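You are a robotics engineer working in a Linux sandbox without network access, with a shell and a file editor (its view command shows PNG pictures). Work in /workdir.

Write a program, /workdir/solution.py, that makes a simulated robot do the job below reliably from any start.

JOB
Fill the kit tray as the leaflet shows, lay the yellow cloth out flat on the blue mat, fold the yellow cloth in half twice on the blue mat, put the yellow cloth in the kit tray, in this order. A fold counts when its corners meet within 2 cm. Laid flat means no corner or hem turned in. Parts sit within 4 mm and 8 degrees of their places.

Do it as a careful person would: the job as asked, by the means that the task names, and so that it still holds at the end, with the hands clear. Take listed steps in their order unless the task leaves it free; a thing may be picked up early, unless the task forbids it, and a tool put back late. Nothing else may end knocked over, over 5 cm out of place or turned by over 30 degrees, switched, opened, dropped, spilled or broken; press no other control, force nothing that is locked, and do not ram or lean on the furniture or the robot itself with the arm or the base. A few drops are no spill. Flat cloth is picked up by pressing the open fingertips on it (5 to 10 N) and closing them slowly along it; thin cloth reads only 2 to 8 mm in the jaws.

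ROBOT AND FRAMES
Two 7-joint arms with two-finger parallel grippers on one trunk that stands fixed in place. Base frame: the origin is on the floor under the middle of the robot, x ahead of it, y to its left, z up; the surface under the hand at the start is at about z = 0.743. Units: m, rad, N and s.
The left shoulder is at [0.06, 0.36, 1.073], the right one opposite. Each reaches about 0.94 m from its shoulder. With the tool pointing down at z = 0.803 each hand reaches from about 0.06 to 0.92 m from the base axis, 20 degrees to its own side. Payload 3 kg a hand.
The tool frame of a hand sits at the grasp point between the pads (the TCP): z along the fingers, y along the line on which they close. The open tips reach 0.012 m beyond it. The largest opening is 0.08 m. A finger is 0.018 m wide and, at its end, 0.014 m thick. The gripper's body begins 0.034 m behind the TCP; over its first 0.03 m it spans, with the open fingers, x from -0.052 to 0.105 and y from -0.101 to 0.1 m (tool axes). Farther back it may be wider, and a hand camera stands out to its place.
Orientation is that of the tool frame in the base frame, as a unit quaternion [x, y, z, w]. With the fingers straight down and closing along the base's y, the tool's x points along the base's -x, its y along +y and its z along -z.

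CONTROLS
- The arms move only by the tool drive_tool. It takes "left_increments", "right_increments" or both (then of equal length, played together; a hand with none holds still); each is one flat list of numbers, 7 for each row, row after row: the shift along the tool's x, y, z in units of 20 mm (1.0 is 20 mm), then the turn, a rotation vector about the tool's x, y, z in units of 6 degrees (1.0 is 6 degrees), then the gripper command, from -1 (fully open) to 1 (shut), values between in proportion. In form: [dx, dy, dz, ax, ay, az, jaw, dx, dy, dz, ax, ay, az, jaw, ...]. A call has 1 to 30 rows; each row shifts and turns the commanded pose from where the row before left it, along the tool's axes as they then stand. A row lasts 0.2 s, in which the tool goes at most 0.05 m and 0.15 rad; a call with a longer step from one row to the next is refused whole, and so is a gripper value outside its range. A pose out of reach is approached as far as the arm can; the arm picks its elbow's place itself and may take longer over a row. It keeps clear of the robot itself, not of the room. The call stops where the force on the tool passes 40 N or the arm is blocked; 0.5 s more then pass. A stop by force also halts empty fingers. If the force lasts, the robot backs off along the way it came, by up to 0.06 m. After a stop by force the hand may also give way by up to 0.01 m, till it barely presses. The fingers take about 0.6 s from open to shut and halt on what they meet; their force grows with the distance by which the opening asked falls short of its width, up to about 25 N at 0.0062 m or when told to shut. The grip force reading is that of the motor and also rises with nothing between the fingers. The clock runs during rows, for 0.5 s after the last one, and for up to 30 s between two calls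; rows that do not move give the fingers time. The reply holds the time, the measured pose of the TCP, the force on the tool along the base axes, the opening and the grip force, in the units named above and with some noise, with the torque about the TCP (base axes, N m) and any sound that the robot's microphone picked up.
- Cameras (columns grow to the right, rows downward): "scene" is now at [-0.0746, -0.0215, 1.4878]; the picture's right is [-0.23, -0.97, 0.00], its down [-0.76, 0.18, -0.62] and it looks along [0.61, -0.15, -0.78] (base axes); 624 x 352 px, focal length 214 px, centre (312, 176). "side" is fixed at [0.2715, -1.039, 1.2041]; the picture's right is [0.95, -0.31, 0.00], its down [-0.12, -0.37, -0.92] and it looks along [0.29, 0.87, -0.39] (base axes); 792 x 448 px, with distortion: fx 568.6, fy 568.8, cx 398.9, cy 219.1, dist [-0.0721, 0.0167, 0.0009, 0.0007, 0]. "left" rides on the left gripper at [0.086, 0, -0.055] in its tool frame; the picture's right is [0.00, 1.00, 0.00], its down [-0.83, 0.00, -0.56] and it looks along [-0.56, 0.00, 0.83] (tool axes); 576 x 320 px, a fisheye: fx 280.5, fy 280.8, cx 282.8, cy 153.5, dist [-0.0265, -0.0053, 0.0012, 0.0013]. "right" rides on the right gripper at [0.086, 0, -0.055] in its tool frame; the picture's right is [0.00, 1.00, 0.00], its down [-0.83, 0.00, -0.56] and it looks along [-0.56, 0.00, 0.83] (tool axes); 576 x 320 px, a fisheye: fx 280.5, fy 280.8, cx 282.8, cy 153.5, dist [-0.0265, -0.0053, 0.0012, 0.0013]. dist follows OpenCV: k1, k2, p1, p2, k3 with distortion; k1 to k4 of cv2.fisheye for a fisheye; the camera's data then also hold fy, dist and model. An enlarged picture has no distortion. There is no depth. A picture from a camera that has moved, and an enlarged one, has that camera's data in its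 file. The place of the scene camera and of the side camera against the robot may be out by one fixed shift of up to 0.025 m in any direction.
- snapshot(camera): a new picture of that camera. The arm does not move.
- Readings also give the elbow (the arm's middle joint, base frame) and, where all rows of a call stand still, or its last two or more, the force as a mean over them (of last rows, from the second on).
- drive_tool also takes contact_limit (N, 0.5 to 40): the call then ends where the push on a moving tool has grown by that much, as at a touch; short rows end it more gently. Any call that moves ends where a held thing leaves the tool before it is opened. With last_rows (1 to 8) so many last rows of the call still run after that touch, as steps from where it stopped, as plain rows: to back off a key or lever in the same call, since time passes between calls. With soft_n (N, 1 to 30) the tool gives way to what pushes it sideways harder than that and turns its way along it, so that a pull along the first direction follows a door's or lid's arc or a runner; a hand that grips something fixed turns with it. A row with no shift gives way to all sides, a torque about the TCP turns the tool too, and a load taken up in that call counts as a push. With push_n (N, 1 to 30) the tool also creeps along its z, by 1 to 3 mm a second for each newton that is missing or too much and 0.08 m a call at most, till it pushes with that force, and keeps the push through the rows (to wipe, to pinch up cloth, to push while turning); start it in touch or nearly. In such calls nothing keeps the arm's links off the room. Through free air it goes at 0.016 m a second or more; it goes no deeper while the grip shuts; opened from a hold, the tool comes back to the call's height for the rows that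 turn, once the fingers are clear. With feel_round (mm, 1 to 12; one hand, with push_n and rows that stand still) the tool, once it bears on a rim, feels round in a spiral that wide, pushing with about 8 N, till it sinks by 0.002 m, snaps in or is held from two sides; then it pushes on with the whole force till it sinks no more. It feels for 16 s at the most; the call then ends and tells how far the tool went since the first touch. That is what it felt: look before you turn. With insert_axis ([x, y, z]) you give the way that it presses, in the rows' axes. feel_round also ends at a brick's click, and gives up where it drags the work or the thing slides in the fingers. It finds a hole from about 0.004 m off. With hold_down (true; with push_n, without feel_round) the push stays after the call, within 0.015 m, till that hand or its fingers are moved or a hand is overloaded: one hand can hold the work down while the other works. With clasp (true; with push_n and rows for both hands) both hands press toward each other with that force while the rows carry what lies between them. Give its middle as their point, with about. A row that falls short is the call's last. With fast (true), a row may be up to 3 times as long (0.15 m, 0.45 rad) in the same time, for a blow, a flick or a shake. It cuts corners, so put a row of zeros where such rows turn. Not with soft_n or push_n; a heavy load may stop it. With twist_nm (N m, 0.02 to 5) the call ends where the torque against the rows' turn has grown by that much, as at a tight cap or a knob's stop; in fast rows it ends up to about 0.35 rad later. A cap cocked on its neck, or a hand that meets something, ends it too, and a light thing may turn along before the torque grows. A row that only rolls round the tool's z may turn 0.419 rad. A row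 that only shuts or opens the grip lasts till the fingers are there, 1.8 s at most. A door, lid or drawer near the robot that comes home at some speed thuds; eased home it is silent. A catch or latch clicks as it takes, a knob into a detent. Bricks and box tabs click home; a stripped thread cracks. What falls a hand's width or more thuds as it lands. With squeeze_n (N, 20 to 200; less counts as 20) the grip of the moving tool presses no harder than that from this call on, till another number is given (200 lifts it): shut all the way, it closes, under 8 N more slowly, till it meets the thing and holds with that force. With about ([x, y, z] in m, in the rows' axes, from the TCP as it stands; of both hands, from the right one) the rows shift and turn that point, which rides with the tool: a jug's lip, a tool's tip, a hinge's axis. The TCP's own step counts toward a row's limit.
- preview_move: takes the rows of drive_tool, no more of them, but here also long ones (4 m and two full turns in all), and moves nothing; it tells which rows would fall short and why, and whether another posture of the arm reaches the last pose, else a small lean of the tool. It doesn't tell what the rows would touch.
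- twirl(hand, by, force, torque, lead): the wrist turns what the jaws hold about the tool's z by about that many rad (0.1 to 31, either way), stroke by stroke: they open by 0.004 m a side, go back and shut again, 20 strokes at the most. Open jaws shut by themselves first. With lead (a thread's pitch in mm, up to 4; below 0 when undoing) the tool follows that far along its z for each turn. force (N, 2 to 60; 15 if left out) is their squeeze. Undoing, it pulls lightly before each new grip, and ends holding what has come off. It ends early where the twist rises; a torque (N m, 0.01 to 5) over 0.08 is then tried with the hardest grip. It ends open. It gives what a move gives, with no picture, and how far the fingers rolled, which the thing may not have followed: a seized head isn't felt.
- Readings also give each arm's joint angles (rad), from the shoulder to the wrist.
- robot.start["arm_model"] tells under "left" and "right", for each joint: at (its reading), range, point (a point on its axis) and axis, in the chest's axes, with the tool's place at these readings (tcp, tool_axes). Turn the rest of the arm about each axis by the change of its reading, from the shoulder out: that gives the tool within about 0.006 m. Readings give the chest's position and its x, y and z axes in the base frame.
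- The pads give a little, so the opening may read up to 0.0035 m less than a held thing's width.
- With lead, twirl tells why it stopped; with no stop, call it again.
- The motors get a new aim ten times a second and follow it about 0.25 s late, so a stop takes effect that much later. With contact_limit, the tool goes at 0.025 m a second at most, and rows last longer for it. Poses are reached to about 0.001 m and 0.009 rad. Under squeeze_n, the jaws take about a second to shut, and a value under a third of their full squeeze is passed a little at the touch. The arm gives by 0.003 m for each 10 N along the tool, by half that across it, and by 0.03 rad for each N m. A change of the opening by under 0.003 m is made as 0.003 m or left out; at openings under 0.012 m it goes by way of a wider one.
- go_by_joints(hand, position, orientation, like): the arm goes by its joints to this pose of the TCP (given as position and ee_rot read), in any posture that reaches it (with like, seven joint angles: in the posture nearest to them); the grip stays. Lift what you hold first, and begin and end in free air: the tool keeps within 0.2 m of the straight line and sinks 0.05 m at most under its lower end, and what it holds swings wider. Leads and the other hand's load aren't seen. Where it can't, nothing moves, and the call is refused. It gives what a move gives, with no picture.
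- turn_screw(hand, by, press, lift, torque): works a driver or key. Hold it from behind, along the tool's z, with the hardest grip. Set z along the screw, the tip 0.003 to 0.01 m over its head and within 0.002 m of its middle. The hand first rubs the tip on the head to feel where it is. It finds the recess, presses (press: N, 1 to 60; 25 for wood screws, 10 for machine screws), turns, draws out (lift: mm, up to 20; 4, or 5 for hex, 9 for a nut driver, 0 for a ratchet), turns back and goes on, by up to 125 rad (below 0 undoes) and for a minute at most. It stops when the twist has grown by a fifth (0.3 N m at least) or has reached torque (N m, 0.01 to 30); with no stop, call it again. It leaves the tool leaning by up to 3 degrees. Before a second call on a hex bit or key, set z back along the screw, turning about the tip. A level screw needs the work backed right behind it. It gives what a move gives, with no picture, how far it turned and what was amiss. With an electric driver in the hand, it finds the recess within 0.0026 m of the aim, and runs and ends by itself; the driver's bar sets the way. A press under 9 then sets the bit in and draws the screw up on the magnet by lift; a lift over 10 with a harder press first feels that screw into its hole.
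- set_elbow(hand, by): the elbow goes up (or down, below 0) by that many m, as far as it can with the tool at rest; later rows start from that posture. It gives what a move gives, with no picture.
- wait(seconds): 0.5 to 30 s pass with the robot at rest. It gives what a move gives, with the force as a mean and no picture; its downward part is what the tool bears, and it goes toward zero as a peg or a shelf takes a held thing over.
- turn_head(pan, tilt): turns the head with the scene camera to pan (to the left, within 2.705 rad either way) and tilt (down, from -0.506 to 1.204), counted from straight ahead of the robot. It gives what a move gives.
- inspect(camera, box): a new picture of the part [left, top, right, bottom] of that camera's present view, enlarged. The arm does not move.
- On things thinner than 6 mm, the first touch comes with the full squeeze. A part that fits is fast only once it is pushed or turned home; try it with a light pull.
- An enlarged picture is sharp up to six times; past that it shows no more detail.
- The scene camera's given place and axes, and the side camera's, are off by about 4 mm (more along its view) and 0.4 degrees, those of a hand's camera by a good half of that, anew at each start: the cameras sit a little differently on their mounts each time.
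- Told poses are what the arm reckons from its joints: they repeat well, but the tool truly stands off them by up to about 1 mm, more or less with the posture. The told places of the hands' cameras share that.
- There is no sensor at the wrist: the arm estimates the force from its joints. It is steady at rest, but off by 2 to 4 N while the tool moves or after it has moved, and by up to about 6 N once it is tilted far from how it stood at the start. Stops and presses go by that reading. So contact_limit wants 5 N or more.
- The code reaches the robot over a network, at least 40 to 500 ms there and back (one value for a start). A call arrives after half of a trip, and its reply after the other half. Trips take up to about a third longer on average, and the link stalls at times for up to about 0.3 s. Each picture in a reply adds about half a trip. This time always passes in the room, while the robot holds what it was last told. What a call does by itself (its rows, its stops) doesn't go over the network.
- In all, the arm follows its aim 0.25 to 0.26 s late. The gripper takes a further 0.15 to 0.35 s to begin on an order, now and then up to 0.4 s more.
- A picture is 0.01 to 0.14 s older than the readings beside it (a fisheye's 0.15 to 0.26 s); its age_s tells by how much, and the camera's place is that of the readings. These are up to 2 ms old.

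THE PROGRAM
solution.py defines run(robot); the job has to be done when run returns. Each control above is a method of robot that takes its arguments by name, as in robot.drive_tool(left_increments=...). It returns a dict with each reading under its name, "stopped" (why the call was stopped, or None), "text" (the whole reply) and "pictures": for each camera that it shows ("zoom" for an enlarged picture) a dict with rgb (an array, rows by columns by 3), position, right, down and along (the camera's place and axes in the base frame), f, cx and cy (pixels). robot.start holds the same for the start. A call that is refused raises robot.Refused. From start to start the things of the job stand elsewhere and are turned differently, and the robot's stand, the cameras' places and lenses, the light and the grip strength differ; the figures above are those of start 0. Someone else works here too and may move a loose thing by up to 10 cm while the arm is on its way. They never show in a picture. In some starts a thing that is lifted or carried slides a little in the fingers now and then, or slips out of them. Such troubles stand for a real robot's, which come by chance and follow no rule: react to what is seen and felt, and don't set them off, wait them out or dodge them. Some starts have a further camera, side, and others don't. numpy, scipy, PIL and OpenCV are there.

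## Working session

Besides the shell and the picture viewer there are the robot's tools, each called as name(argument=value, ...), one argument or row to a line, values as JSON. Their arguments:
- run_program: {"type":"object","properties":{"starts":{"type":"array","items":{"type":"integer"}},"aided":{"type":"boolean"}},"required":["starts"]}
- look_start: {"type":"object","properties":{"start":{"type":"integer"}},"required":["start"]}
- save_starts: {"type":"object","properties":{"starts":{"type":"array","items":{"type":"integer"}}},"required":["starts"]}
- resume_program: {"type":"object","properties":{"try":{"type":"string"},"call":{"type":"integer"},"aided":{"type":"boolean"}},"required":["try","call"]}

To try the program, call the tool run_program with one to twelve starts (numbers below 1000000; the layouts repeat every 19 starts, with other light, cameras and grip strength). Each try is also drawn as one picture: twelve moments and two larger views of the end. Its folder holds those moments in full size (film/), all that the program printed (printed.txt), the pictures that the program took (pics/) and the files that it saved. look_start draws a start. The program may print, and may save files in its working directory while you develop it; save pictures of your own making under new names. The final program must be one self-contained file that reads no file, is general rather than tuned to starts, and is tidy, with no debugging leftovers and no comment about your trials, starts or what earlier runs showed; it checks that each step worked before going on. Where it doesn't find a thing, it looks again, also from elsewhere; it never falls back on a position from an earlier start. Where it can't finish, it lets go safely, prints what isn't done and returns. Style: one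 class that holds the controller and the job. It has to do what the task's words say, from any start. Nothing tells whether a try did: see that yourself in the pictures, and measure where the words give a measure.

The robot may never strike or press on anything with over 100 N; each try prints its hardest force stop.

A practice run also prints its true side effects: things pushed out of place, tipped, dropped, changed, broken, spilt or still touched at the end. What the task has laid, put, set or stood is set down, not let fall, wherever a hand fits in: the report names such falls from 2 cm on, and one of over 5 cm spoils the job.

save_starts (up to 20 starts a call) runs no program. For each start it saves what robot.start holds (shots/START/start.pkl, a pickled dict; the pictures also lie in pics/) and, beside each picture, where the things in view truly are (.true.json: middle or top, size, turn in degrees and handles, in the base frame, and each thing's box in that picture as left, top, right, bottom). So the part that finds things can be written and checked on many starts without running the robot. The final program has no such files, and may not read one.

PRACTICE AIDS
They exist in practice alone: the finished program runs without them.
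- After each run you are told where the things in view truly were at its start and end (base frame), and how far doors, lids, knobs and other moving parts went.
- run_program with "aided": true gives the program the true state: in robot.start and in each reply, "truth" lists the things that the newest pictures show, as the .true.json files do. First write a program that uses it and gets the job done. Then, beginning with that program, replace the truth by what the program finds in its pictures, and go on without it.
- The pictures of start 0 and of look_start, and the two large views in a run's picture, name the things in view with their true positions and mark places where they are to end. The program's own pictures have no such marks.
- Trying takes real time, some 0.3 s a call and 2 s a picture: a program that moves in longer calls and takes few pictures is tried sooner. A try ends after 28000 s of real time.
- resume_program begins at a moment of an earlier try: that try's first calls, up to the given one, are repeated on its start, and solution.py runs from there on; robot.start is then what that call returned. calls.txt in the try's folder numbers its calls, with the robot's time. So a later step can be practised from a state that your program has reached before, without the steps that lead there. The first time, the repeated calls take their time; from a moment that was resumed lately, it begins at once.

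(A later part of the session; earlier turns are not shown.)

```bash
cd /workdir; sed -n 330,640p dev/job.py; cat dev/top.py
```

```text
            self.park(hand)
        view = self.viewpoint([*spot, TABLE], distance, 0, self.steepest(hand, spot, 1.07 - distance, 0.82))
        self.move({hand: self.raised(hand, 0.9)}, {hand: dict(view, jaws=0.08)}, step=0.05, rest=2)
        picture = self.picture(hand, box)
        if not self.balanced[hand]:
            self.balance(hand, picture)
        return picture

    def close_look(self, hand, point, yaw, pitch, **jaws):
        """An enlarged picture of the point from near by."""
        view = dict(self.viewpoint(point, CLOSE, yaw, pitch), **jaws)
        legs = [{hand: self.raised(hand, 0.85)}]
        if abs(yaw - self.aim[hand][1][0]) > 45 and min(pitch, self.aim[hand][1][1]) < -10:
            legs += [{hand: dict(pitch=0)}, {hand: dict(view, pitch=0)}]
        self.move(*legs, {hand: view}, rest=2)
        return self.picture(hand, CLOSE_BOX)

    def find_rectangle(self, colour, z, sides, spots):
        """Looks from above one spot after the other till the whole rectangle is seen."""
        for spot in spots:
            for _ in range(2):
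                picture = self.overview('right', spot)
                found = self.rectangle(picture, colour, z, sides)
                if found is not None and np.linalg.norm(found[0] - spot) < 0.12:
                    return found
                grid = self.grid(spot, 0.45, 0.005)
                share = self.ring_mean(self.plan(picture, grid, z, self.tint(picture['rgb'], colour)), 0.005, 0, 0.15)
                middle, score = self.peak(share, grid)
                if score < 0.4:
                    break
                spot = middle if found is None else found[0]
        raise LookupError(f'nothing {colour} of {sides[0]} by {sides[1]} m is to be seen')

    def find_mat(self):
        spots = [(0.58, -0.07), (0.45, -0.2), (0.65, 0.05)]
        if self.mat is not None:
            spots.insert(0, self.mat)
        self.mat, _ = self.find_rectangle('blue', MAT, MAT_SIDES, np.array(spots))

    def find_tray(self):
        first = self.mat + [0, -0.35] if self.tray is None else self.tray
        spots = np.array([first, (0.55, -0.4), (0.45, -0.55), (0.6, -0.25)])
        self.tray, self.tray_turn = self.find_rectangle('red', RIM, TRAY_SIDES, spots)

    def calibrate(self, hand, point, score, yaw):
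        """Corrects the camera's place by what it sees of one thing from two opposite sides."""
        seen = []
        for side in (yaw - 180, yaw):
            picture = self.close_look(hand, point, side, STRAIGHT_DOWN)
            grid = self.grid(point, 0.02, 0.0005)
            seen.append(self.peak(score(picture, grid), grid))
        error = (seen[1][0] - seen[0][0]) / 2
        if min(seen[0][1], seen[1][1]) > 0.3 and np.linalg.norm(error) < 0.008 and abs(self.aim[hand][1][0] - yaw) < 5:
            self.camera_shift[hand] = self.camera_shift[hand] - self.aim[hand][2].inv().apply([*error, 0])
            self.calibrated[hand] = True

    def find_seats(self):
        """Finds the tray, and in it the four rings and the post."""
        for _ in range(3):
            self.find_tray()
            picture = self.picture('right', (143, 33, 423, 313))
            grid = self.grid(self.tray, 0.17, 0.001)
            found = {c: self.peak(self.seat_score(picture, c, grid), grid) for c in PARTS}
            self.seats.update({c: spot for c, (spot, score) in found.items() if score > 0.3})
            if len(self.seats) == len(PARTS):
                break
        else:
            raise LookupError('the rings and the post of the tray are not to be seen')
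        if not self.calibrated['right']:
            self.calibrate('right', [*self.seats['yellow'], RACK],
                           lambda picture, grid: self.seat_score(picture, 'yellow', grid), 90)

    def find_parts(self, hand, spot, wanted):
        """Notes the loose parts, and the cloth, that are seen from above the spot."""
        picture = self.overview(hand, spot, (123, 0, 443, 300))
        grid = self.grid(spot, 0.3, 0.001)
        coarse = grid[::5, ::5]
        self.cloth_cells = coarse[self.plan(picture, coarse, 0.76, self.tint(picture['rgb'], 'yellow')) > 0.5]
        for colour in PARTS[len(self.seated):]:
            free = np.ones(grid.shape[:2], bool)
            for place in [*self.seats.values(), *self.mistaken.get(colour, [])]:
                free &= np.linalg.norm(grid - place, axis=-1) > 0.02
            place, score = self.peak(self.part_score(picture, colour, grid, TABLE + 0.001) * free, grid)
            if score < 0.55 and colour == wanted != TAPE:
                middle, fit, _ = self.lying_fuse(picture, colour, grid[::2, ::2], TABLE, free[::2, ::2])
                if fit > score:
                    place, score = middle, fit
            if score > (0.35 if colour == wanted else 0.55):
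                self.parts[colour] = place

    def floor(self, spot):
        """The height of what a thing at this spot stands on."""
        if np.all(np.abs(spot - self.tray) < np.array(TRAY_SIDES) / 2):
            return TRAY_FLOOR
        return MAT if np.all(np.abs(spot - self.mat) < np.array(MAT_SIDES) / 2) else TABLE

    # ------------------------------------------------------------------ the kit

    def use(self, hand):
        """Takes the other hand out of the way."""
        other = HANDS[hand == 'left']
        if np.linalg.norm(self.aim[other][0] - self.aside(other)['at']) > 0.02:
            self.park(other)

    def is_twisted(self, hand):
        return abs(self.state[hand + '_joint angles'][2]) > 1.2

    def park(self, hand):
        """Takes the hand to where it waits, and the arm back to its usual posture."""
        self.move({hand: self.raised(hand, 0.9)}, {hand: self.aside(hand)}, step=0.05)
        if not self.is_twisted(hand):
            return
        try:
            self.call('go_by_joints', hand=hand, position=list(self.aim[hand][0]),
                      orientation=list(self.aim[hand][2].as_quat()), like=EASY_JOINTS)
        except self.robot.Refused:
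            return
        self.settle(hand, True)

    def fill_tray(self):
        self.find_seats()
        for colour in PARTS:
            if not any(self.advance(colour) for _ in range(16)):
                raise LookupError(f'the {colour} part could not be put in its place')
            self.seated.append(colour)

    def advance(self, colour):
        """Takes the part one step toward its seat, and tells whether it now sits there."""
        if not self.search(colour):
            self.mistaken.clear()
            return False
        hand = 'right' if np.linalg.norm(self.parts[colour] - SHOULDER['right']) < 0.74 else 'left'
        self.use(hand)
        spot, direction = self.locate(hand, colour)
        if spot is None:
            return False
        if direction is not None:
            if hand == 'right' and np.linalg.norm(spot - self.mat - RELAY) < 0.08 and 55 < direction < 125:
                self.stand_up(colour, spot, direction)
            else:
                self.lay_ready(hand, colour, spot, direction)
        elif self.pick(hand, colour, spot):
            if hand == 'right':
                return self.insert(colour) and self.is_seated(colour)
            self.set_down(hand, colour, TAPE_GRIP if colour == TAPE else FUSE_GRIP)
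        return False

    def search(self, colour):
        """Looks for a part where it was last, then over the whole table."""
        spots = [self.mat + offset for offset in ((-0.08, 0.36), (0, 0), (0, -0.35), (0.1, 0.45), (-0.18, 0.2))]
        if colour in self.last_seen:
            spots.insert(0, self.last_seen[colour])
        for spot in spots:
            if colour not in self.parts:
                spot = np.clip(spot, [0.35, -0.55], [0.7, self.mat[1] + 0.5])
                hand = 'left' if spot[1] > self.mat[1] + 0.15 else 'right'
                self.use(hand)
                self.find_parts(hand, spot, colour)
        return colour in self.parts

    def free_yaw(self, hand, colour):
        """The turn of the hand that keeps the open fingers farthest from the part's neighbours."""
        spot = self.parts[colour]
        others = [place for c, place in self.parts.items() if c not in (colour, TAPE)]
        cloth = self.cloth_cells[np.linalg.norm(self.cloth_cells - spot, axis=1) > 0.018]
        best = self.angle(spot - SHOULDER[hand]) + (0 if hand == 'left' else 20)

        def room(yaw):
            fingers = spot + np.outer([-0.045, -0.03, 0.03, 0.045], self.heading(yaw + 90))
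            gaps = [np.linalg.norm(fingers - place, axis=1).min() - FUSE_RADIUS for place in others]
            if len(cloth):
                gaps.append(np.linalg.norm(fingers[:, None] - cloth, axis=2).min() + 0.005)
            if self.floor(spot) == TRAY_FLOOR:
                gaps.append((np.array(TRAY_SIDES) / 2 - np.abs(fingers - self.tray)).min())
            return min(gaps + [0.035]) - 1e-5 * abs(yaw - best)

        return max(best + np.arange(-90, 90, 10), key=room)

    def locate(self, hand, colour):
        """Looks at the part from just above: its place or None, and for a fallen fuse its tip's direction."""
        yaw = self.free_yaw(hand, colour)
        spot = self.last_seen[colour] = self.parts.pop(colour)
        for _ in range(3):
            floor = self.floor(spot)
            height = TAPE_HEIGHT if colour == TAPE else FUSE_HEIGHT
            picture = self.close_look(hand, [*spot, floor + height], yaw, 0, jaws=0.08)
            grid = self.grid(spot, 0.06, 0.0005)
            seen, score = self.peak(self.part_score(picture, colour, grid, floor), grid)
            if score < 0.85 and colour != TAPE:
                picture = self.close_look(hand, [*spot, floor + 0.03], yaw, self.steepest(hand, spot, 0.64, 0.8))
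                middle, fit, direction = self.lying_fuse(picture, colour, self.grid(spot, 0.06, 0.001), floor)
                seen, score = self.peak(self.part_score(picture, colour, grid, floor), grid)
                if fit > max(score, 0.5):
                    return middle, direction
            if score < 0.45:
                break
            if np.linalg.norm(seen - spot) < 0.015:
                return seen, None
            spot = seen
        self.mistaken.setdefault(colour, []).append(spot)
        return None, None

    def holds(self, hand, colour):
        """Whether the part is in the jaws; if not, the place is noted for the search."""
        diameter = 2 * (TAPE_RADIUS if colour == TAPE else FUSE_RADIUS)
        if self.opening[hand] == 0 and diameter - 0.006 < self.width(hand) < diameter + 0.004:
            return True
        self.last_seen[colour] = self.position(hand)[:2]
        self.mistaken.clear()
        return False

    def let_go(self, hand, jaws):
        self.move({hand: dict(jaws=jaws)}, rest=1)
        self.move({hand: self.raised(hand, 0.86)}, step=0.02)

    def take(self, hand, colour, at, **pose):
        """Comes down on a part, grips it and lifts it."""
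        jaws = 0.08 if colour == TAPE else 0.044
        if (self.reach(hand, at=np.add(at, [0, 0, 0.042]), jaws=jaws, **pose)
                and self.move({hand: dict(at=at)}, step=0.005, contact_limit=9)):
            self.move({hand: dict(jaws=0.0)}, rest=2)
        if self.holds(hand, colour):
            self.move({hand: self.raised(hand, at[2] + CARRY - TABLE)}, step=0.02)
        if self.holds(hand, colour):
            return True
        self.let_go(hand, jaws)
        return False

    def pick(self, hand, colour, spot):
        return self.take(hand, colour, [*spot, self.floor(spot) + (TAPE_GRIP if colour == TAPE else FUSE_GRIP)], pitch=0)

    def set_down(self, hand, colour, grip, **pose):
        """Puts the held part on the mat, where both hands can take it."""
        spots = [self.mat + RELAY + offset for offset in ((0, 0), (0, -0.07), (0.06, -0.03))]
        spot = max(spots, key=lambda s: min([0.09] + [np.linalg.norm(s - p) for p in self.parts.values()]))
        self.move({hand: dict(at=[*spot, CARRY + grip], **pose)}, step=CARRY_STEP)
        if self.holds(hand, colour):
            self.move({hand: dict(at=[*spot, MAT + grip + 0.02])})
            self.move({hand: dict(at=[*spot, MAT + grip - 0.003])}, step=0.003, contact_limit=6)
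            self.parts[colour] = spot
        self.let_go(hand, 0.08 if colour == TAPE else 0.044)

    def lay_ready(self, hand, colour, middle, direction):
        """Lays a fallen fuse on the mat with its tip to the left, ready to be stood up."""
        turn = self.nearest(90 - direction, 0, 360)
        yaw = self.nearest(direction, EASY_YAW[hand] - turn / 2)
        if self.take(hand, colour, [*middle, self.floor(middle) + 0.015], yaw=yaw, pitch=0):
            self.set_down(hand, colour, 0.015, yaw=yaw + turn)

    def stand_up(self, colour, middle, direction):
        """Grips a fallen fuse with the hand leaning over its tip, and leans the hand the other way."""
        if self.take('right', colour, [*middle + 0.009 * self.heading(direction), MAT + 0.017], yaw=direction, pitch=-42):
            self.set_down('right', colour, 0.037, pitch=35)

    def insert(self, colour):
        """Carries the held part to the rack and puts it in its ring or over the post."""
        hand, tape = 'right', colour == TAPE
        grip = TAPE_GRIP if tape else FUSE_GRIP
        self.move({hand: dict(at=[*self.mat + [0, -0.1], CARRY + grip], yaw=90)}, step=CARRY_STEP)
        for _ in range(3):
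            if not self.holds(hand, colour):
                return False
            seat = self.seats[colour]
            picture = self.close_look(hand, [*seat + [0, 0.02], POST if tape else RACK], 90, STRAIGHT_DOWN)
            if not self.holds(hand, colour):
                return False
            grid = self.grid(seat, 0.015, 0.0005)
            seat, score = self.peak(self.seat_score(picture, colour, grid), grid)
            if score < 0.3:
                self.set_down(hand, colour, grip)
                self.find_seats()
                return False
            self.seats[colour] = seat
            self.move({hand: dict(at=[*seat, RACK + grip + 0.04], pitch=0)})
            if not self.holds(hand, colour):
                return False
            if self.lower_tape(seat) if tape else self.lower_fuse(seat):
                self.let_go(hand, 0.066 if tape else 0.032)
                self.last_seen[colour] = seat
                return True
            self.move({hand: self.raised(hand, 0.84)}, step=0.02)
        self.set_down(hand, colour, grip)
        return False

    def lower_fuse(self, seat):
        hand, home = 'right', TRAY_FLOOR + FUSE_GRIP
        self.reach(hand, at=[*seat, home + 0.035])
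        self.move({hand: dict(at=[*seat, home - 0.002])}, step=0.003, contact_limit=6)
        if self.position(hand)[2] > home + 0.011:
            self.move({hand: {}, 'rows': 10}, push_n=9, feel_round=5)
        return self.position(hand)[2] < home + 0.012

    def lower_tape(self, seat):
        hand, lowest = 'right', RIM + TIPS + 0.0015
        self.reach(hand, at=[*seat, lowest + 0.02])
        self.move({hand: dict(at=[*seat, lowest])}, step=0.003, contact_limit=6)
        return self.position(hand)[2] < lowest + 0.002

    def is_seated(self, colour):
        floor, height = (RACK, TAPE_HEIGHT) if colour == TAPE else (TRAY_FLOOR, FUSE_HEIGHT)
        seat = self.seats[colour]
        picture = self.close_look('right', [*seat, floor + height], 0, 0, jaws=0.08)
        grid = self.grid(seat, 0.03, 0.0005)
        spot, score = self.peak(self.part_score(picture, colour, grid, floor), grid)
        return score > 0.35 and np.linalg.norm(spot - seat) < 0.009

    # ------------------------------------------------------------------ the whole job

    def check_kit(self):
        """Makes sure that the parts still sit in their places."""
        self.use('right')
        self.find_tray()
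        self.seated = [colour for colour in PARTS if self.is_seated(colour)]
        if len(self.seated) < len(PARTS):
            raise LookupError('not all parts sit in their places any more')

    def retire(self):
        """Sets down what the hands still hold and takes them clear."""
        for hand in HANDS:
            at = self.aim[hand][0]
            if self.holds_cloth(hand):
                self.move({hand: dict(at=[at[0], at[1], min(at[2], 0.775)])}, step=0.005, contact_limit=6)
                self.let_go(hand, 0.08)
        self.part()
        for hand in HANDS:
            self.use(hand)

    def work(self):
        steps = {'fill the tray': self.fill_tray, 'lay out, fold and stow the cloth': self.pack_cloth,
                 'check the tray': self.check_kit}
        try:
            self.use('right')
            self.find_mat()
            for name in list(steps):
                steps[name]()
                del steps[name]
        except (LookupError, self.robot.Refused) as trouble:
            print(f'Not done: {"; ".join(steps)} ({trouble}).')
        try:
            self.retire()
        except self.robot.Refused as trouble:
            print(f'Not done: take the hands clear ({trouble}).')


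def run(robot):
    Job(robot).work()
```

```bash
cd /workdir; for f in hook.py chook.py fx.py fb.py d2.py d3.py mk.sh mkr.sh ev.sh res.sh sheet.py zoomv.py; do echo "=== $f"; cat dev/$f; done
```

```text
=== hook.py


import builtins, functools, traceback, pickle, time as _time
_log=open('log.txt','w'); _depth=[0]
def print(*a): builtins.print('  '*_depth[0],*a,file=_log); _log.flush()
def _f(v):
    if isinstance(v,np.ndarray): return str(np.round(v,4).tolist()) if v.size<14 else f'arr{v.shape}'
    if isinstance(v,(float,np.floating)): return '%.4g'%v
    if isinstance(v,dict): return 'pic' if 'rgb' in v else '{'+','.join(f'{k}:{_f(x)}' for k,x in v.items())+'}'
    if isinstance(v,(list,tuple)): return '('+','.join(_f(x) for x in v)+')' if len(v)<12 else f'list{len(v)}'
    return 'fn' if callable(v) else str(v)
def trace(*names):
    for n in names:
        raw=Job.__dict__[n]; static=isinstance(raw,staticmethod); f=raw.__func__ if static else raw
        def w(self,*a,_f0=f,_n=n,_s=static,**k):
            print(f'{_n}',*map(_f,a),f"t={self.state['time']:.0f} c={self.ncall}"); _depth[0]+=1
            try: r=_f0(*a,**k) if _s else _f0(self,*a,**k)
            finally: _depth[0]-=1
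            if r is not None: print(f' {_n} ->',_f(r))
            return r
        setattr(Job,n,w)
Job.ncall=0
_call=Job.call
def call(self,name,**k):
    r=_call(self,name,**k); self.ncall+=name!='preview_move'
    if name not in('snapshot','inspect') and (r.get('stopped') or 'push_n' in k or 'contact_limit' in k):
        hs=[h for h in HANDS if h+'_increments' in k]
        print('~',self.ncall,{a:b for a,b in k.items() if 'incr' not in a},(r['stopped'] or '')[:75],*[f"{h[0]}{r[h+'_position']} F{r[h+'_contact_force']} w{r[h+'_gripper_width']}" for h in hs])
        if 'feel_round' in k: print(r['text'][:400])
    return r
Job.call=call
_move=Job.move
def move(self,*l,**k):
    r=_move(self,*l,**k)
    if not r and not self.state['stopped']: print('SHORT',_f(l[-1]),self.state['left_position'],self.state['right_position'])
    return r
Job.move=move
_peak=Job.peak
def peak(s,g):
    r=_peak(s,g); print('peak',_f(r)); return r
Job.peak=staticmethod(peak)
def truth(J,name,key=None):
    tr=J.state.get('truth') or []
    for t in (tr['things'] if isinstance(tr,dict) else tr):
        if t['name'].startswith(name) and (key is None or key in t): return t
def run(robot):
    J=Job(robot); t0=_time.time()
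    try: dev(J)
    except Exception: _depth[0]=0; print(traceback.format_exc()); builtins.print('EXC',traceback.format_exc()[-200:])
    print('end t',J.state['time'],'calls',J.ncall,'real',round(_time.time()-t0))
=== chook.py

Job.nv=0; Job.tag=''
def spread(t):
    k=np.array(t['own_corners'])[:,:2]; D=np.linalg.norm(k[:,None]-k[None],axis=2)
    return [round(D[i,j]*1000) for i,j in((0,1),(2,3),(1,2),(0,3),(0,2),(1,3))]
_outline=Job.outline
def outline(self,pic,centre,*a,**k):
    r=_outline(self,pic,centre,*a,**k); t=truth(self,'yellow cloth'); c=self.mat+[0,0.04] if abs(centre[1]-self.mat[1])<0.2 else centre
    self.dc=c; g=self.grid(c,0.27,0.001); im=np.ascontiguousarray(np.uint8(np.clip(self.plan(pic,g,CLOTH_TOP),0,255))[::-1,::-1,::-1])
    if t:
        for i,kk in enumerate(t['own_corners']): q=px(self,kk); cv2.circle(im,q,4,(0,0,255),1); cv2.putText(im,str(i),(q[0]+6,q[1]),0,0.9,(0,0,255),2)
    area=0 if r is None else cv2.contourArea(np.float32(r))/0.09
    self.nv+=1; cv2.putText(im,f"{self.nv} {self.tag} {area:.2f}",(5,32),0,1.1,(255,255,255),2); self.im=im; cv2.imwrite(f'v{self.nv:02d}.png',im)
    print(f'VIEW {self.nv} {self.tag} c={self.ncall} area {area:.3f}',t and (t['lies_open'],spread(t),t['top_z']),'j3',self.state['left_joint angles'][2],self.state['right_joint angles'][2])
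    pickle.dump(dict(outline=r,truth=t,mat=self.mat,pic={**pic,'rgb':np.uint8(np.clip(pic['rgb'],0,255))}),open(f'o{self.nv:02d}.pkl','wb'))
    return r
Job.outline=outline
def px(J,k): return (int((J.dc[1]+0.27-k[1])*1000),int((J.dc[0]+0.27-k[0])*1000))
_pinch=Job.pinch
def pinch(self,grips,jaws=0.045,*a,**k):
    if self.nv:
        for h,(p,yaw) in grips.items(): d=self.heading(yaw+90)*jaws/2; cv2.line(self.im,px(self,p-d),px(self,p+d),(0,255,0),3)
        cv2.imwrite(f'v{self.nv:02d}.png',self.im)
    r=_pinch(self,grips,jaws,*a,**k); print('pinch ->',r,[self.width(h) for h in grips]); return r
Job.pinch=pinch
def clear_parts(J):
    P=[truth(J,c+(' tape' if c==TAPE else ' service')) for c in PARTS]
    J.use('right'); J.find_mat(); J.tray=J.mat+[-0.03,-0.345]; J.tray_turn=0; J.seats={'yellow':J.tray+[0.11,-0.0145]}
    J.calibrate('right',[*J.seats['yellow'],RACK],lambda p,g:J.seat_score(p,'yellow',g),90); J.use('left')
    J.cloth_cells=np.zeros((0,2)); J.parts={c:np.array(t['centre'][:2]) for c,t in zip(PARTS,P) if t}
    for i,c in enumerate(list(J.parts)):
        p=J.parts[c]; yaw=J.free_yaw('left',c); del J.parts[c]; z=0.76 if c==TAPE else 0.774; q=np.array([max(J.mat[0]-0.17,0.36)+0.06*i,J.mat[1]+0.68])
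        L=lambda p,z,**k:{'left':dict(at=[*p,z],**k)}
        J.move(L(p,0.86,yaw=yaw,pitch=0,jaws=0.08 if c==TAPE else 0.044),dict(L(p,z),step=0.03),{'left':dict(jaws=0)},step=0.05,rest=2)
        J.move(L(p,0.85),L(np.maximum(p,[0.36,-1]),0.85),L(q,0.85,yaw=-90),L(q,z+0.006),{'left':dict(jaws=0.08)},L(q,0.87),step=0.05)
    print('STATE',dict(mat=J.mat.tolist(),shift=J.camera_shift['right'].tolist(),gain=J.gain['right'].tolist()))
def restore(J,st):
    J.mat=np.array(st['mat']); J.tray=J.mat+[-0.03,-0.345]; J.tray_turn=0; J.camera_shift['right']=np.array(st['shift']); J.gain['right']=np.array(st['gain']); J.balanced['right']=True
    if 'tray' in st: J.tray=np.array(st['tray']); J.tray_turn=st['turn']; J.seats={k:np.array(v) for k,v in st['seats'].items()}

def look(J,tag):
    J.use('right'); J.tag=tag; o=J.see_cloth(); J.tag=''; return o
def area(o): return cv2.contourArea(np.float32(o))/0.09

def find(J):
    o=look(J,'T1')
    if o is None or o[:,1].mean()>J.mat[1]+0.17:
        c=J.mat+[0.1,0.3] if o is None else o.mean(0); J.use('left'); o=J.see_cloth('left',c-J.mat)
    return o
def state(run):
    import ast
    return ast.literal_eval([l for l in open(f'/workdir/runs/{run}/log.txt') if 'STATE' in l][0].split('STATE')[1].strip())
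Job.ns=0
def closeup(J,p,tag,yaw=0,pitch=-10):
    pic=J.close_look('right',[*p,0.745],yaw,pitch,jaws=0.08); im=np.ascontiguousarray(np.uint8(np.clip(pic['rgb'],0,255))[...,::-1]); t=truth(J,'yellow cloth')
    if t:
        for i,k in enumerate(t['own_corners']): q=tuple(int(v) for v in J.project(pic,k)); cv2.circle(im,q,5,(0,0,255),1)
    h,w=im.shape[:2]; s=min(h,w)//3; im=cv2.resize(im[h//2-s:h//2+s,w//2-s:w//2+s],(300,300)); cv2.putText(im,tag,(5,25),0,0.8,(255,255,255),2); J.ns+=1; cv2.imwrite(f's{J.ns:02d}.png',im)
def own(J):
    J.call('snapshot',camera='scene'); t=truth(J,'yellow cloth'); return np.array(t['own_corners'])
Job.debug=lambda J,tag:None
def sidecam(J,tag,p,half=0.2,cam='scene'):
    sc=dict(J.call('snapshot',camera=cam)['pictures'][cam]); H,W=sc['rgb'].shape[:2]
    p=np.array(p,float); u=J.project(sc,p); r=half/np.linalg.norm(p-sc['position'])*sc['f']
    box=[int(np.clip(v,0,m)) for v,m in zip([u[0]-r,u[1]-r,u[0]+r,u[1]+r],[W,H,W,H])]
    im=np.ascontiguousarray(J.call('inspect',camera=cam,box=box)['pictures']['zoom']['rgb'][...,::-1]); t=truth(J,'yellow cloth')
    h,w=im.shape[:2]; s=min(h,w)//2; im=cv2.resize(im[h//2-s:h//2+s,w//2-s:w//2+s],(400,400))
    cv2.putText(im,tag,(10,24),0,0.8,(0,0,255),2); J.ns+=1; cv2.imwrite(f's{J.ns:02d}.png',im); print(tag,J.position('left'),J.position('right'),t and t['own_corners'])

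for _n in ('unroll','smooth','turn_over','unfold'):
    def _w(self,o,*a,_f0=getattr(Job,_n),_n=_n):
        r=_f0(self,o,*a); self.tag=_n[:2]+(str(a[0]) if a else ''); return r
    setattr(Job,_n,_w)
def gaps(J):
    k=np.array(truth(J,'yellow cloth')['own_corners'])[:,:2]; D=np.linalg.norm(k[:,None]-k[None],axis=2)
    return sorted(int(D[i,j]*1000) for i in range(4) for j in range(i))
def show(J,tag,k0=None):
    k=own(J); print('RES',tag,' | '.join('%d %d z%d'%(*(1000*(k[i,:2]-(0 if k0 is None else k0[i,:2]))),1000*(k[i,2]-.744)) for i in range(4))); return k
def prof(J,tag,hands=HANDS,box=(208,170,358,300)):
    ims=[]
    for h in hands:
        pic=J.call('inspect',camera=h,box=list(box))['pictures']['zoom']; im=np.ascontiguousarray(pic['rgb'][...,::-1]); t=truth(J,'yellow cloth')
        if t:
            for k in t['own_corners']: q=tuple(int(v) for v in np.clip(J.project(pic,k),-999,9999)); cv2.circle(im,q,5,(0,0,255),2)
        im=cv2.resize(im,(460,int(460*im.shape[0]/im.shape[1])),interpolation=cv2.INTER_AREA); ims.append(im[:,::-1] if h=='left' else im)
    im=np.ascontiguousarray(np.vstack(ims)); cv2.putText(im,tag,(5,24),0,0.8,(0,0,255),2); J.ns+=1; cv2.imwrite(f's{J.ns:02d}.png',im)
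=== fx.py
def rel(J,k,P,n,tag):
    a=np.array([-n[1],n[0]])
    print('RES',tag,' | '.join('%d %d z%d'%(1000*(q[:2]-p)@n,1000*(q[:2]-p)@a,1000*(q[2]-.744)) for q,p in zip(k,P)))
def handcam(J,h,tag):
    im=np.ascontiguousarray(J.call('inspect',camera=h,box=[163,70,403,310])['pictures']['zoom']['rgb'][...,::-1]); im=cv2.resize(im,(300,300))
    cv2.putText(im,tag,(5,24),0,0.7,(0,0,255),2); J.ns+=1; cv2.imwrite(f's{J.ns:02d}.png',im)
_fo,_bi,_la=Job.fold_over,Job.bite,Job.land
Job.cams=False; Job.F=None
def fold_over(J,grips,targets,layers):
    k=np.array(truth(J,'yellow cloth')['own_corners']); n=J.unit(sum(targets[h]-grips[h][0] for h in grips)); a=np.array([-n[1],n[0]])
    o=np.argsort(k[:,:2]@n); key=(lambda i:k[i,1]) if layers==1 else (lambda i:k[i,2]); o=[*sorted(o[:2],key=key),*sorted(o[2:],key=key)]
    hs=['right','left'] if layers==1 else ['right']*2; J.F=(o,n,[grips[h][0] for h in hs],[targets[h] for h in hs],layers)
    rel(J,k[o],J.F[2]+J.F[3],n,f'F{layers} before'); _fo(J,grips,targets,layers); rel(J,own(J)[o],J.F[3]*2,n,'   free'); J.F=None
def bite(J,grips,*a):
    r=_bi(J,grips,*a); print('pinch ->',r,[J.width(h) for h in grips])
    if J.cams: handcam(J,'right','bite')
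    if J.F: rel(J,own(J)[J.F[0]],J.F[2]+J.F[3],J.F[1],'   bitten')
    return r
def land(J,*a):
    if J.cams: handcam(J,'right','down')
    if J.F: rel(J,own(J)[J.F[0]],J.F[3]*2,J.F[1],'   down')
    return _la(J,*a)
Job.fold_over,Job.bite,Job.land=fold_over,bite,land
=== fb.py
def fbite(J,tilt,force=9,H=('right',),steps=(0.026,0.014,0.0),B=None):
    def bite(grips,inward,layers):
        jaws=BITE+0.016; J.touch({h:(s-inward*jaws/2,y) for h,(s,y) in grips.items()},jaws,inward,tilt)
        J.move({**{h:{} for h in grips},'rows':6},push_n=force); prof(J,'touch',H)
        for w in steps:
            J.move({**{h:dict(at=[*s-inward*w/2,J.aim[h][0][2]],jaws=w) for h,(s,_) in grips.items()},'rows':4},rest=5 if w else 8,push_n=force); prof(J,f'w{w}',H)
        print('RES',[J.width(h) for h in grips]); return True
    _la=J.land
    def land(*a):
        prof(J,'down',H); _la(*a)
    J.bite,J.land=bite,land
def f2(J,o,inset):
    nr,fr,fl,nl=J.square(o)[0]; al=J.unit(fr-nr); fw=J.unit(nl+fl-nr-fr)
    J.fold_over({'right':(nr+inset*al+BITE*fw,J.angle(al))},{'right':nl+inset*J.unit(fl-nl)-HEM*fw},2)
def spin1(J,o,turn,to):
    c=J.square(o)[0].mean(0); P=J.square(o)[0]; a=J.angle(P[3]+P[2]-P[0]-P[1])
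    J.use('right'); y0=J.nearest(a-90,EASY_YAW['right']-turn/2)
    J.touch({'right':(c,y0)},0.08); z=J.aim['right'][0][2]
    J.move({'right':{},'rows':5},{'right':dict(at=[*to,z],yaw=y0+turn),'rows':20},push_n=7)
    J.move({'right':J.raised('right',0.84)},step=0.03)
def cpic(J,p,tag,yaw=0):
    pic=J.close_look('right',[*p,0.748],yaw,J.steepest('right',p,0.64,0.8),jaws=0.08); t=truth(J,'yellow cloth'); J.nc=getattr(J,'nc',0)+1
    pickle.dump(dict(truth=t,tag=tag,p=p,pic={**pic,'rgb':np.uint8(np.clip(pic['rgb'],0,255))}),open(f'c{J.nc:02d}.pkl','wb'))
    g=J.grid(p,0.05,0.00025); im=np.ascontiguousarray(np.uint8(np.clip(J.plan(pic,g,0.748),0,255))[::-1,::-1,::-1])
    cv2.putText(im,tag,(5,25),0,0.8,(255,255,255),2); J.ns+=1; cv2.imwrite(f's{J.ns:02d}.png',im)
def f2two(J,o,inset=0.021,apart=0.112):
    nr,fr,fl,nl=J.square(o)[0]; al=J.unit(fl-fr); al2=J.unit(nl-nr); back=J.unit(nr+nl-fr-fl)
    r=fr+inset*al+BITE*back; t=nr+inset*al2-HEM*back
    J.fold_over(J.across(r,r+apart*al),{'right':t,'left':t+apart*al2},2)
=== d2.py
trace('unfold','turn_over','smooth','unroll','fold','park','stow','fetch','lay_flat','advance','check_kit')
def dev(J):
    _fc=J.find_cloth
    def fc():
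        if J.state['time']>J.t0+800 and not J.flat: raise LookupError('time')
        return _fc()
    J.find_cloth=fc; J.flat=False
    _lf=J.lay_flat
    def lf():
        J.flat=False; _lf(); t=truth(J,'yellow cloth'); print('RES flat',t['lies_open'],spread(t),'t',int(J.state['time']),'c',J.ncall); J.flat=True
    J.lay_flat=lf
    _fo=J.fold
    def fo(n):
        r=_fo(n); print(f'RES f{n}',r,gaps(J)[:2] if n==1 else gaps(J)[-1],'c',J.ncall); return r
    J.fold=fo
    _pc=J.pack_cloth
    def pc():
        J.t0=J.state['time']; print('RES kit t',int(J.t0),'c',J.ncall)
        print('STATE',dict(mat=J.mat.tolist(),shift=J.camera_shift['right'].tolist(),gain=J.gain['right'].tolist(),tray=J.tray.tolist(),turn=J.tray_turn,seats={k:v.tolist() for k,v in J.seats.items()}))
        _pc(); print('RES DONE',gaps(J)[-1])
    J.pack_cloth=pc
    J.work()
=== d3.py
def dev(J):
    restore(J,ST); o=look(J,'0'); 
    fbite(J,1.5,H=HANDS,steps=(0.018,0.0)); f2two(J,o); J.put_down(); o=look(J,'f2'); print('RES',J.is_folded(o,2),gaps(J),J.ncall)
    cpic(J,J.square(o)[0][0],'end')
=== mk.sh
cd /workdir/dev; cat job.py cloth.py top.py hook.py chook.py fx.py $1.py > /workdir/solution.py; python3 -m py_compile /workdir/solution.py
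=== mkr.sh
cd /workdir/dev; cat job.py cloth.py top.py hook.py chook.py fx.py fb.py $1.py > /workdir/solution.py; echo "ST=$(grep -h STATE /workdir/runs/$2/log.txt | sed 's/.*STATE//')" >> /workdir/solution.py; python3 -m py_compile /workdir/solution.py
=== ev.sh
cd /workdir; for d in $(ls -d runs/$1_start* | sort -t t -k3 -n); do echo "${d##*start}: $(grep -E 'Not done|length|SHORT|pinch ->|left the|passed its|blocked|Error|apart|^ *RES|^end|^ *(unroll|smooth|fetch|turn_over|unfold) arr' $d/log.txt | sed -E 's/.*length (0\.[0-9]{3}).*/L\1/; s/.*apart 0\.([0-9]{1,3})[0-9]* 0\.([0-9]{1,3})[0-9]* (.).*/A\1-\2\3/; s/.*pinch -> T.*/p/; s/.*pinch -> F[a-z]* (.*)/pF\1/; s/.*SHORT.*/SHORT/; s/.*left the tool.*/LOST/; s/.*passed its.*/FORCE/; s/.*blocked.*/BLOCK/; s/^ *RES//; s/^ *(unroll|fetch|smooth|turn_over|unfold|fold) arr[^)]*\) ?(-?[0-9]?).*/\1\2/' | tr '\n' ' ')"; done
=== res.sh
cd /workdir; r=$(ls runs | tail -1); echo $r; grep -E "RES|Error|line |SHORT|left the|passed its|blocked|pinch ->|folded|missing" runs/$r/log.txt | cut -c1-200
python3 - $r ${1:-310} ${2:-6} <<'PY'
import sys,glob,cv2,os,numpy as np
run,w,per=sys.argv[1],int(sys.argv[2]),int(sys.argv[3]); fs=sorted(glob.glob(f'/workdir/runs/{run}/v[0-9]*.png'))+sorted(glob.glob(f'/workdir/runs/{run}/s[0-9]*.png'))
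ims=[cv2.imread(f) for f in fs]; ims=[cv2.resize(i,(w,int(w*i.shape[0]/i.shape[1])),interpolation=cv2.INTER_AREA) for i in ims]
H=max(i.shape[0] for i in ims); ims=[np.pad(i,((0,H-i.shape[0]+4),(0,2),(0,0))) for i in ims]; ims+=[np.zeros_like(ims[0])]*(-len(ims)%per)
cv2.imwrite('/workdir/dev/m.png',np.vstack([np.hstack(ims[i:i+per]) for i in range(0,len(ims),per)]))
PY
=== sheet.py
import sys,glob,cv2,numpy as np,re
run=sys.argv[1]; w=int(sys.argv[2]); sel=sys.argv[3] if len(sys.argv)>3 else ':'; per=int(sys.argv[4]) if len(sys.argv)>4 else 1
only=sys.argv[5].split(',') if len(sys.argv)>5 else None
rows=[]
for d in sorted(glob.glob(f'/workdir/runs/{run}_start*'),key=lambda d:int(d.split('start')[-1])):
    if only and d.split('start')[-1] not in only: continue
    fs=sorted(glob.glob(d+'/v*.png'))
    fs=eval(f'fs[{sel}]') if ':' in sel else [fs[int(i)] for i in sel.split(',') if -len(fs)<=int(i)<len(fs)]
    ims=[cv2.resize(cv2.imread(f),(w,w),interpolation=cv2.INTER_AREA) for f in fs] or [np.zeros((w,w,3),np.uint8)]
    cv2.putText(ims[0],d.split('start')[-1],(3,w-6),0,0.6,(255,0,255),2); rows.append(np.hstack(ims))
W=max(r.shape[1] for r in rows); rows=[np.pad(r,((0,2),(0,W-r.shape[1]+4),(0,0))) for r in rows]
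rows+=[np.zeros_like(rows[0])]*(-len(rows)%per)
cv2.imwrite('/workdir/dev/m.png',np.vstack([np.hstack(rows[i:i+per]) for i in range(0,len(rows),per)]))
=== zoomv.py
import sys,pickle,cv2,numpy as np
sys.path.insert(0,'/workdir/dev'); from job import Job
# usage: zoomv.py cell_mm half per_row run_start:view ...
cell=float(sys.argv[1])/1000; half=float(sys.argv[2]); per=int(sys.argv[3]); ims=[]
J=Job.__new__(Job)
for a in sys.argv[4:]:
    r,v=a.split(':'); d=pickle.load(open(f'/workdir/runs/{r}/o{int(v):02d}.pkl','rb')); o=d['outline']; c=(o.max(0)+o.min(0))/2
    pic=dict(d['pic']); pic['rgb']=np.float32(pic['rgb']); g=J.grid(c,half,cell); im=np.ascontiguousarray(np.uint8(np.clip(J.plan(pic,g,0.747),0,255))[::-1,::-1,::-1])
    for i,k in enumerate(d['truth']['own_corners']):
        u=J.project(pic,k); D=np.linalg.norm(J.project(pic,np.dstack([g,np.full(g.shape[:2],0.747)]))-u,axis=-1)[::-1,::-1]; y,x=np.unravel_index(D.argmin(),D.shape)
        cv2.circle(im,(int(x),int(y)),3,(0,0,255),1); cv2.putText(im,f'{i}:{int((k[2]-.744)*1000)}',(int(x)+5,int(y)),0,0.45,(0,0,255),1)
    cv2.putText(im,a,(3,16),0,0.55,(255,255,255),1); ims.append(im)
ims+=[np.zeros_like(ims[0])]*(-len(ims)%per)
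cv2.imwrite('/workdir/dev/m.png',np.vstack([np.hstack(ims[i:i+per]) for i in range(0,len(ims),per)]))
print(d['pic']['rgb'].shape,d['pic']['f'])
```

```bash
cd /workdir; for r in 052 053 054; do echo == $r; grep -E "RES|pinch ->|folded" runs/${r}_start32/log.txt | cut -c1-200; done; grep STATE runs/048_start32/log.txt | cut -c1-400; python3 dev/zoomv.py 0.6 0.19 3 052_start32:1 053_start32:1 054_start32:1 054_start32:2
```

```text
== 052
 RES F1 before -36 21 z7 | -32 -18 z0 | 26 19 z0 | 26 -19 z0
 pinch -> True [0.0022, 0.005]
 RES    bitten 0 -4 z22 | -2 -16 z2 | 17 24 z0 | 25 -14 z0
 RES    down 1 -5 z26 | 1 -16 z3 | 23 21 z0 | 28 -13 z0
 RES    free 33 22 z0 | 30 -14 z12 | 24 24 z0 | 28 -12 z0
 folded 1 0.1483 0.2985 0.944 [ 6. -3. -3.  3.] [137. 287. 142. 293.]
 RES True [2, 9, 287, 288, 289, 291] 14
 RES F2 before -35 17 z0 | -32 25 z0 | 25 17 z0 | 26 19 z12
 RES [0.0024]
 RES    down -1 16 z9 | 0 27 z35 | 30 17 z0 | 28 21 z11
 RES    free 5 13 z12 | 35 23 z13 | 32 15 z0 | 32 23 z5
 folded 2 0.1493 0.1494 0.956 [ 2.  5. -2. -0.] [149. 145. 143. 144.]
 RES True [3, 8, 8, 27, 29, 31] 32
== 053
 RES start 388 65 z0 | 386 66 z12 | 402 -222 z0 | 411 -224 z0
 RES [2, 9, 287, 288, 289, 291]
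 folded 1 0.1483 0.3016 0.938 [ 4.  6. -3. -3.] [293. 136. 290. 140.]
 RES True [1, 9, 288, 288, 290, 290] 12
== 054
 RES F2 before -36 14 z0 | -33 23 z0 | 25 14 z0 | 25 16 z12
 RES [0.0108, 0.005]
 RES    down 0 5 z7 | 1 18 z34 | 29 16 z0 | 28 19 z12
 RES    free 29 9 z16 | 30 27 z14 | 29 23 z0 | 28 30 z7
 folded 2 0.1493 0.1521 0.96 [ 4.  4.  3. -0.] [149. 147. 145. 147.]
 RES True [4, 4, 7, 14, 17, 21] 24
 STATE {'mat': [0.5568000078201294, -0.06810000538825989], 'shift': [-0.0018484601734869567, -0.001797358590754971, -0.001246802130060982], 'gain': [1.1029411764705883, 1.122457627118644, 1.1590909090909092], 'tray': [0.5266000032424927, -0.41290000081062317], 'turn': 0.0, 'seats': {'yellow': [0.6394576464892625, -0.42932194298952264], 'blue': [0.6393085284658967, -0.3953780118530252], 'red': [0.6
(576, 576, 3) 343.9
```

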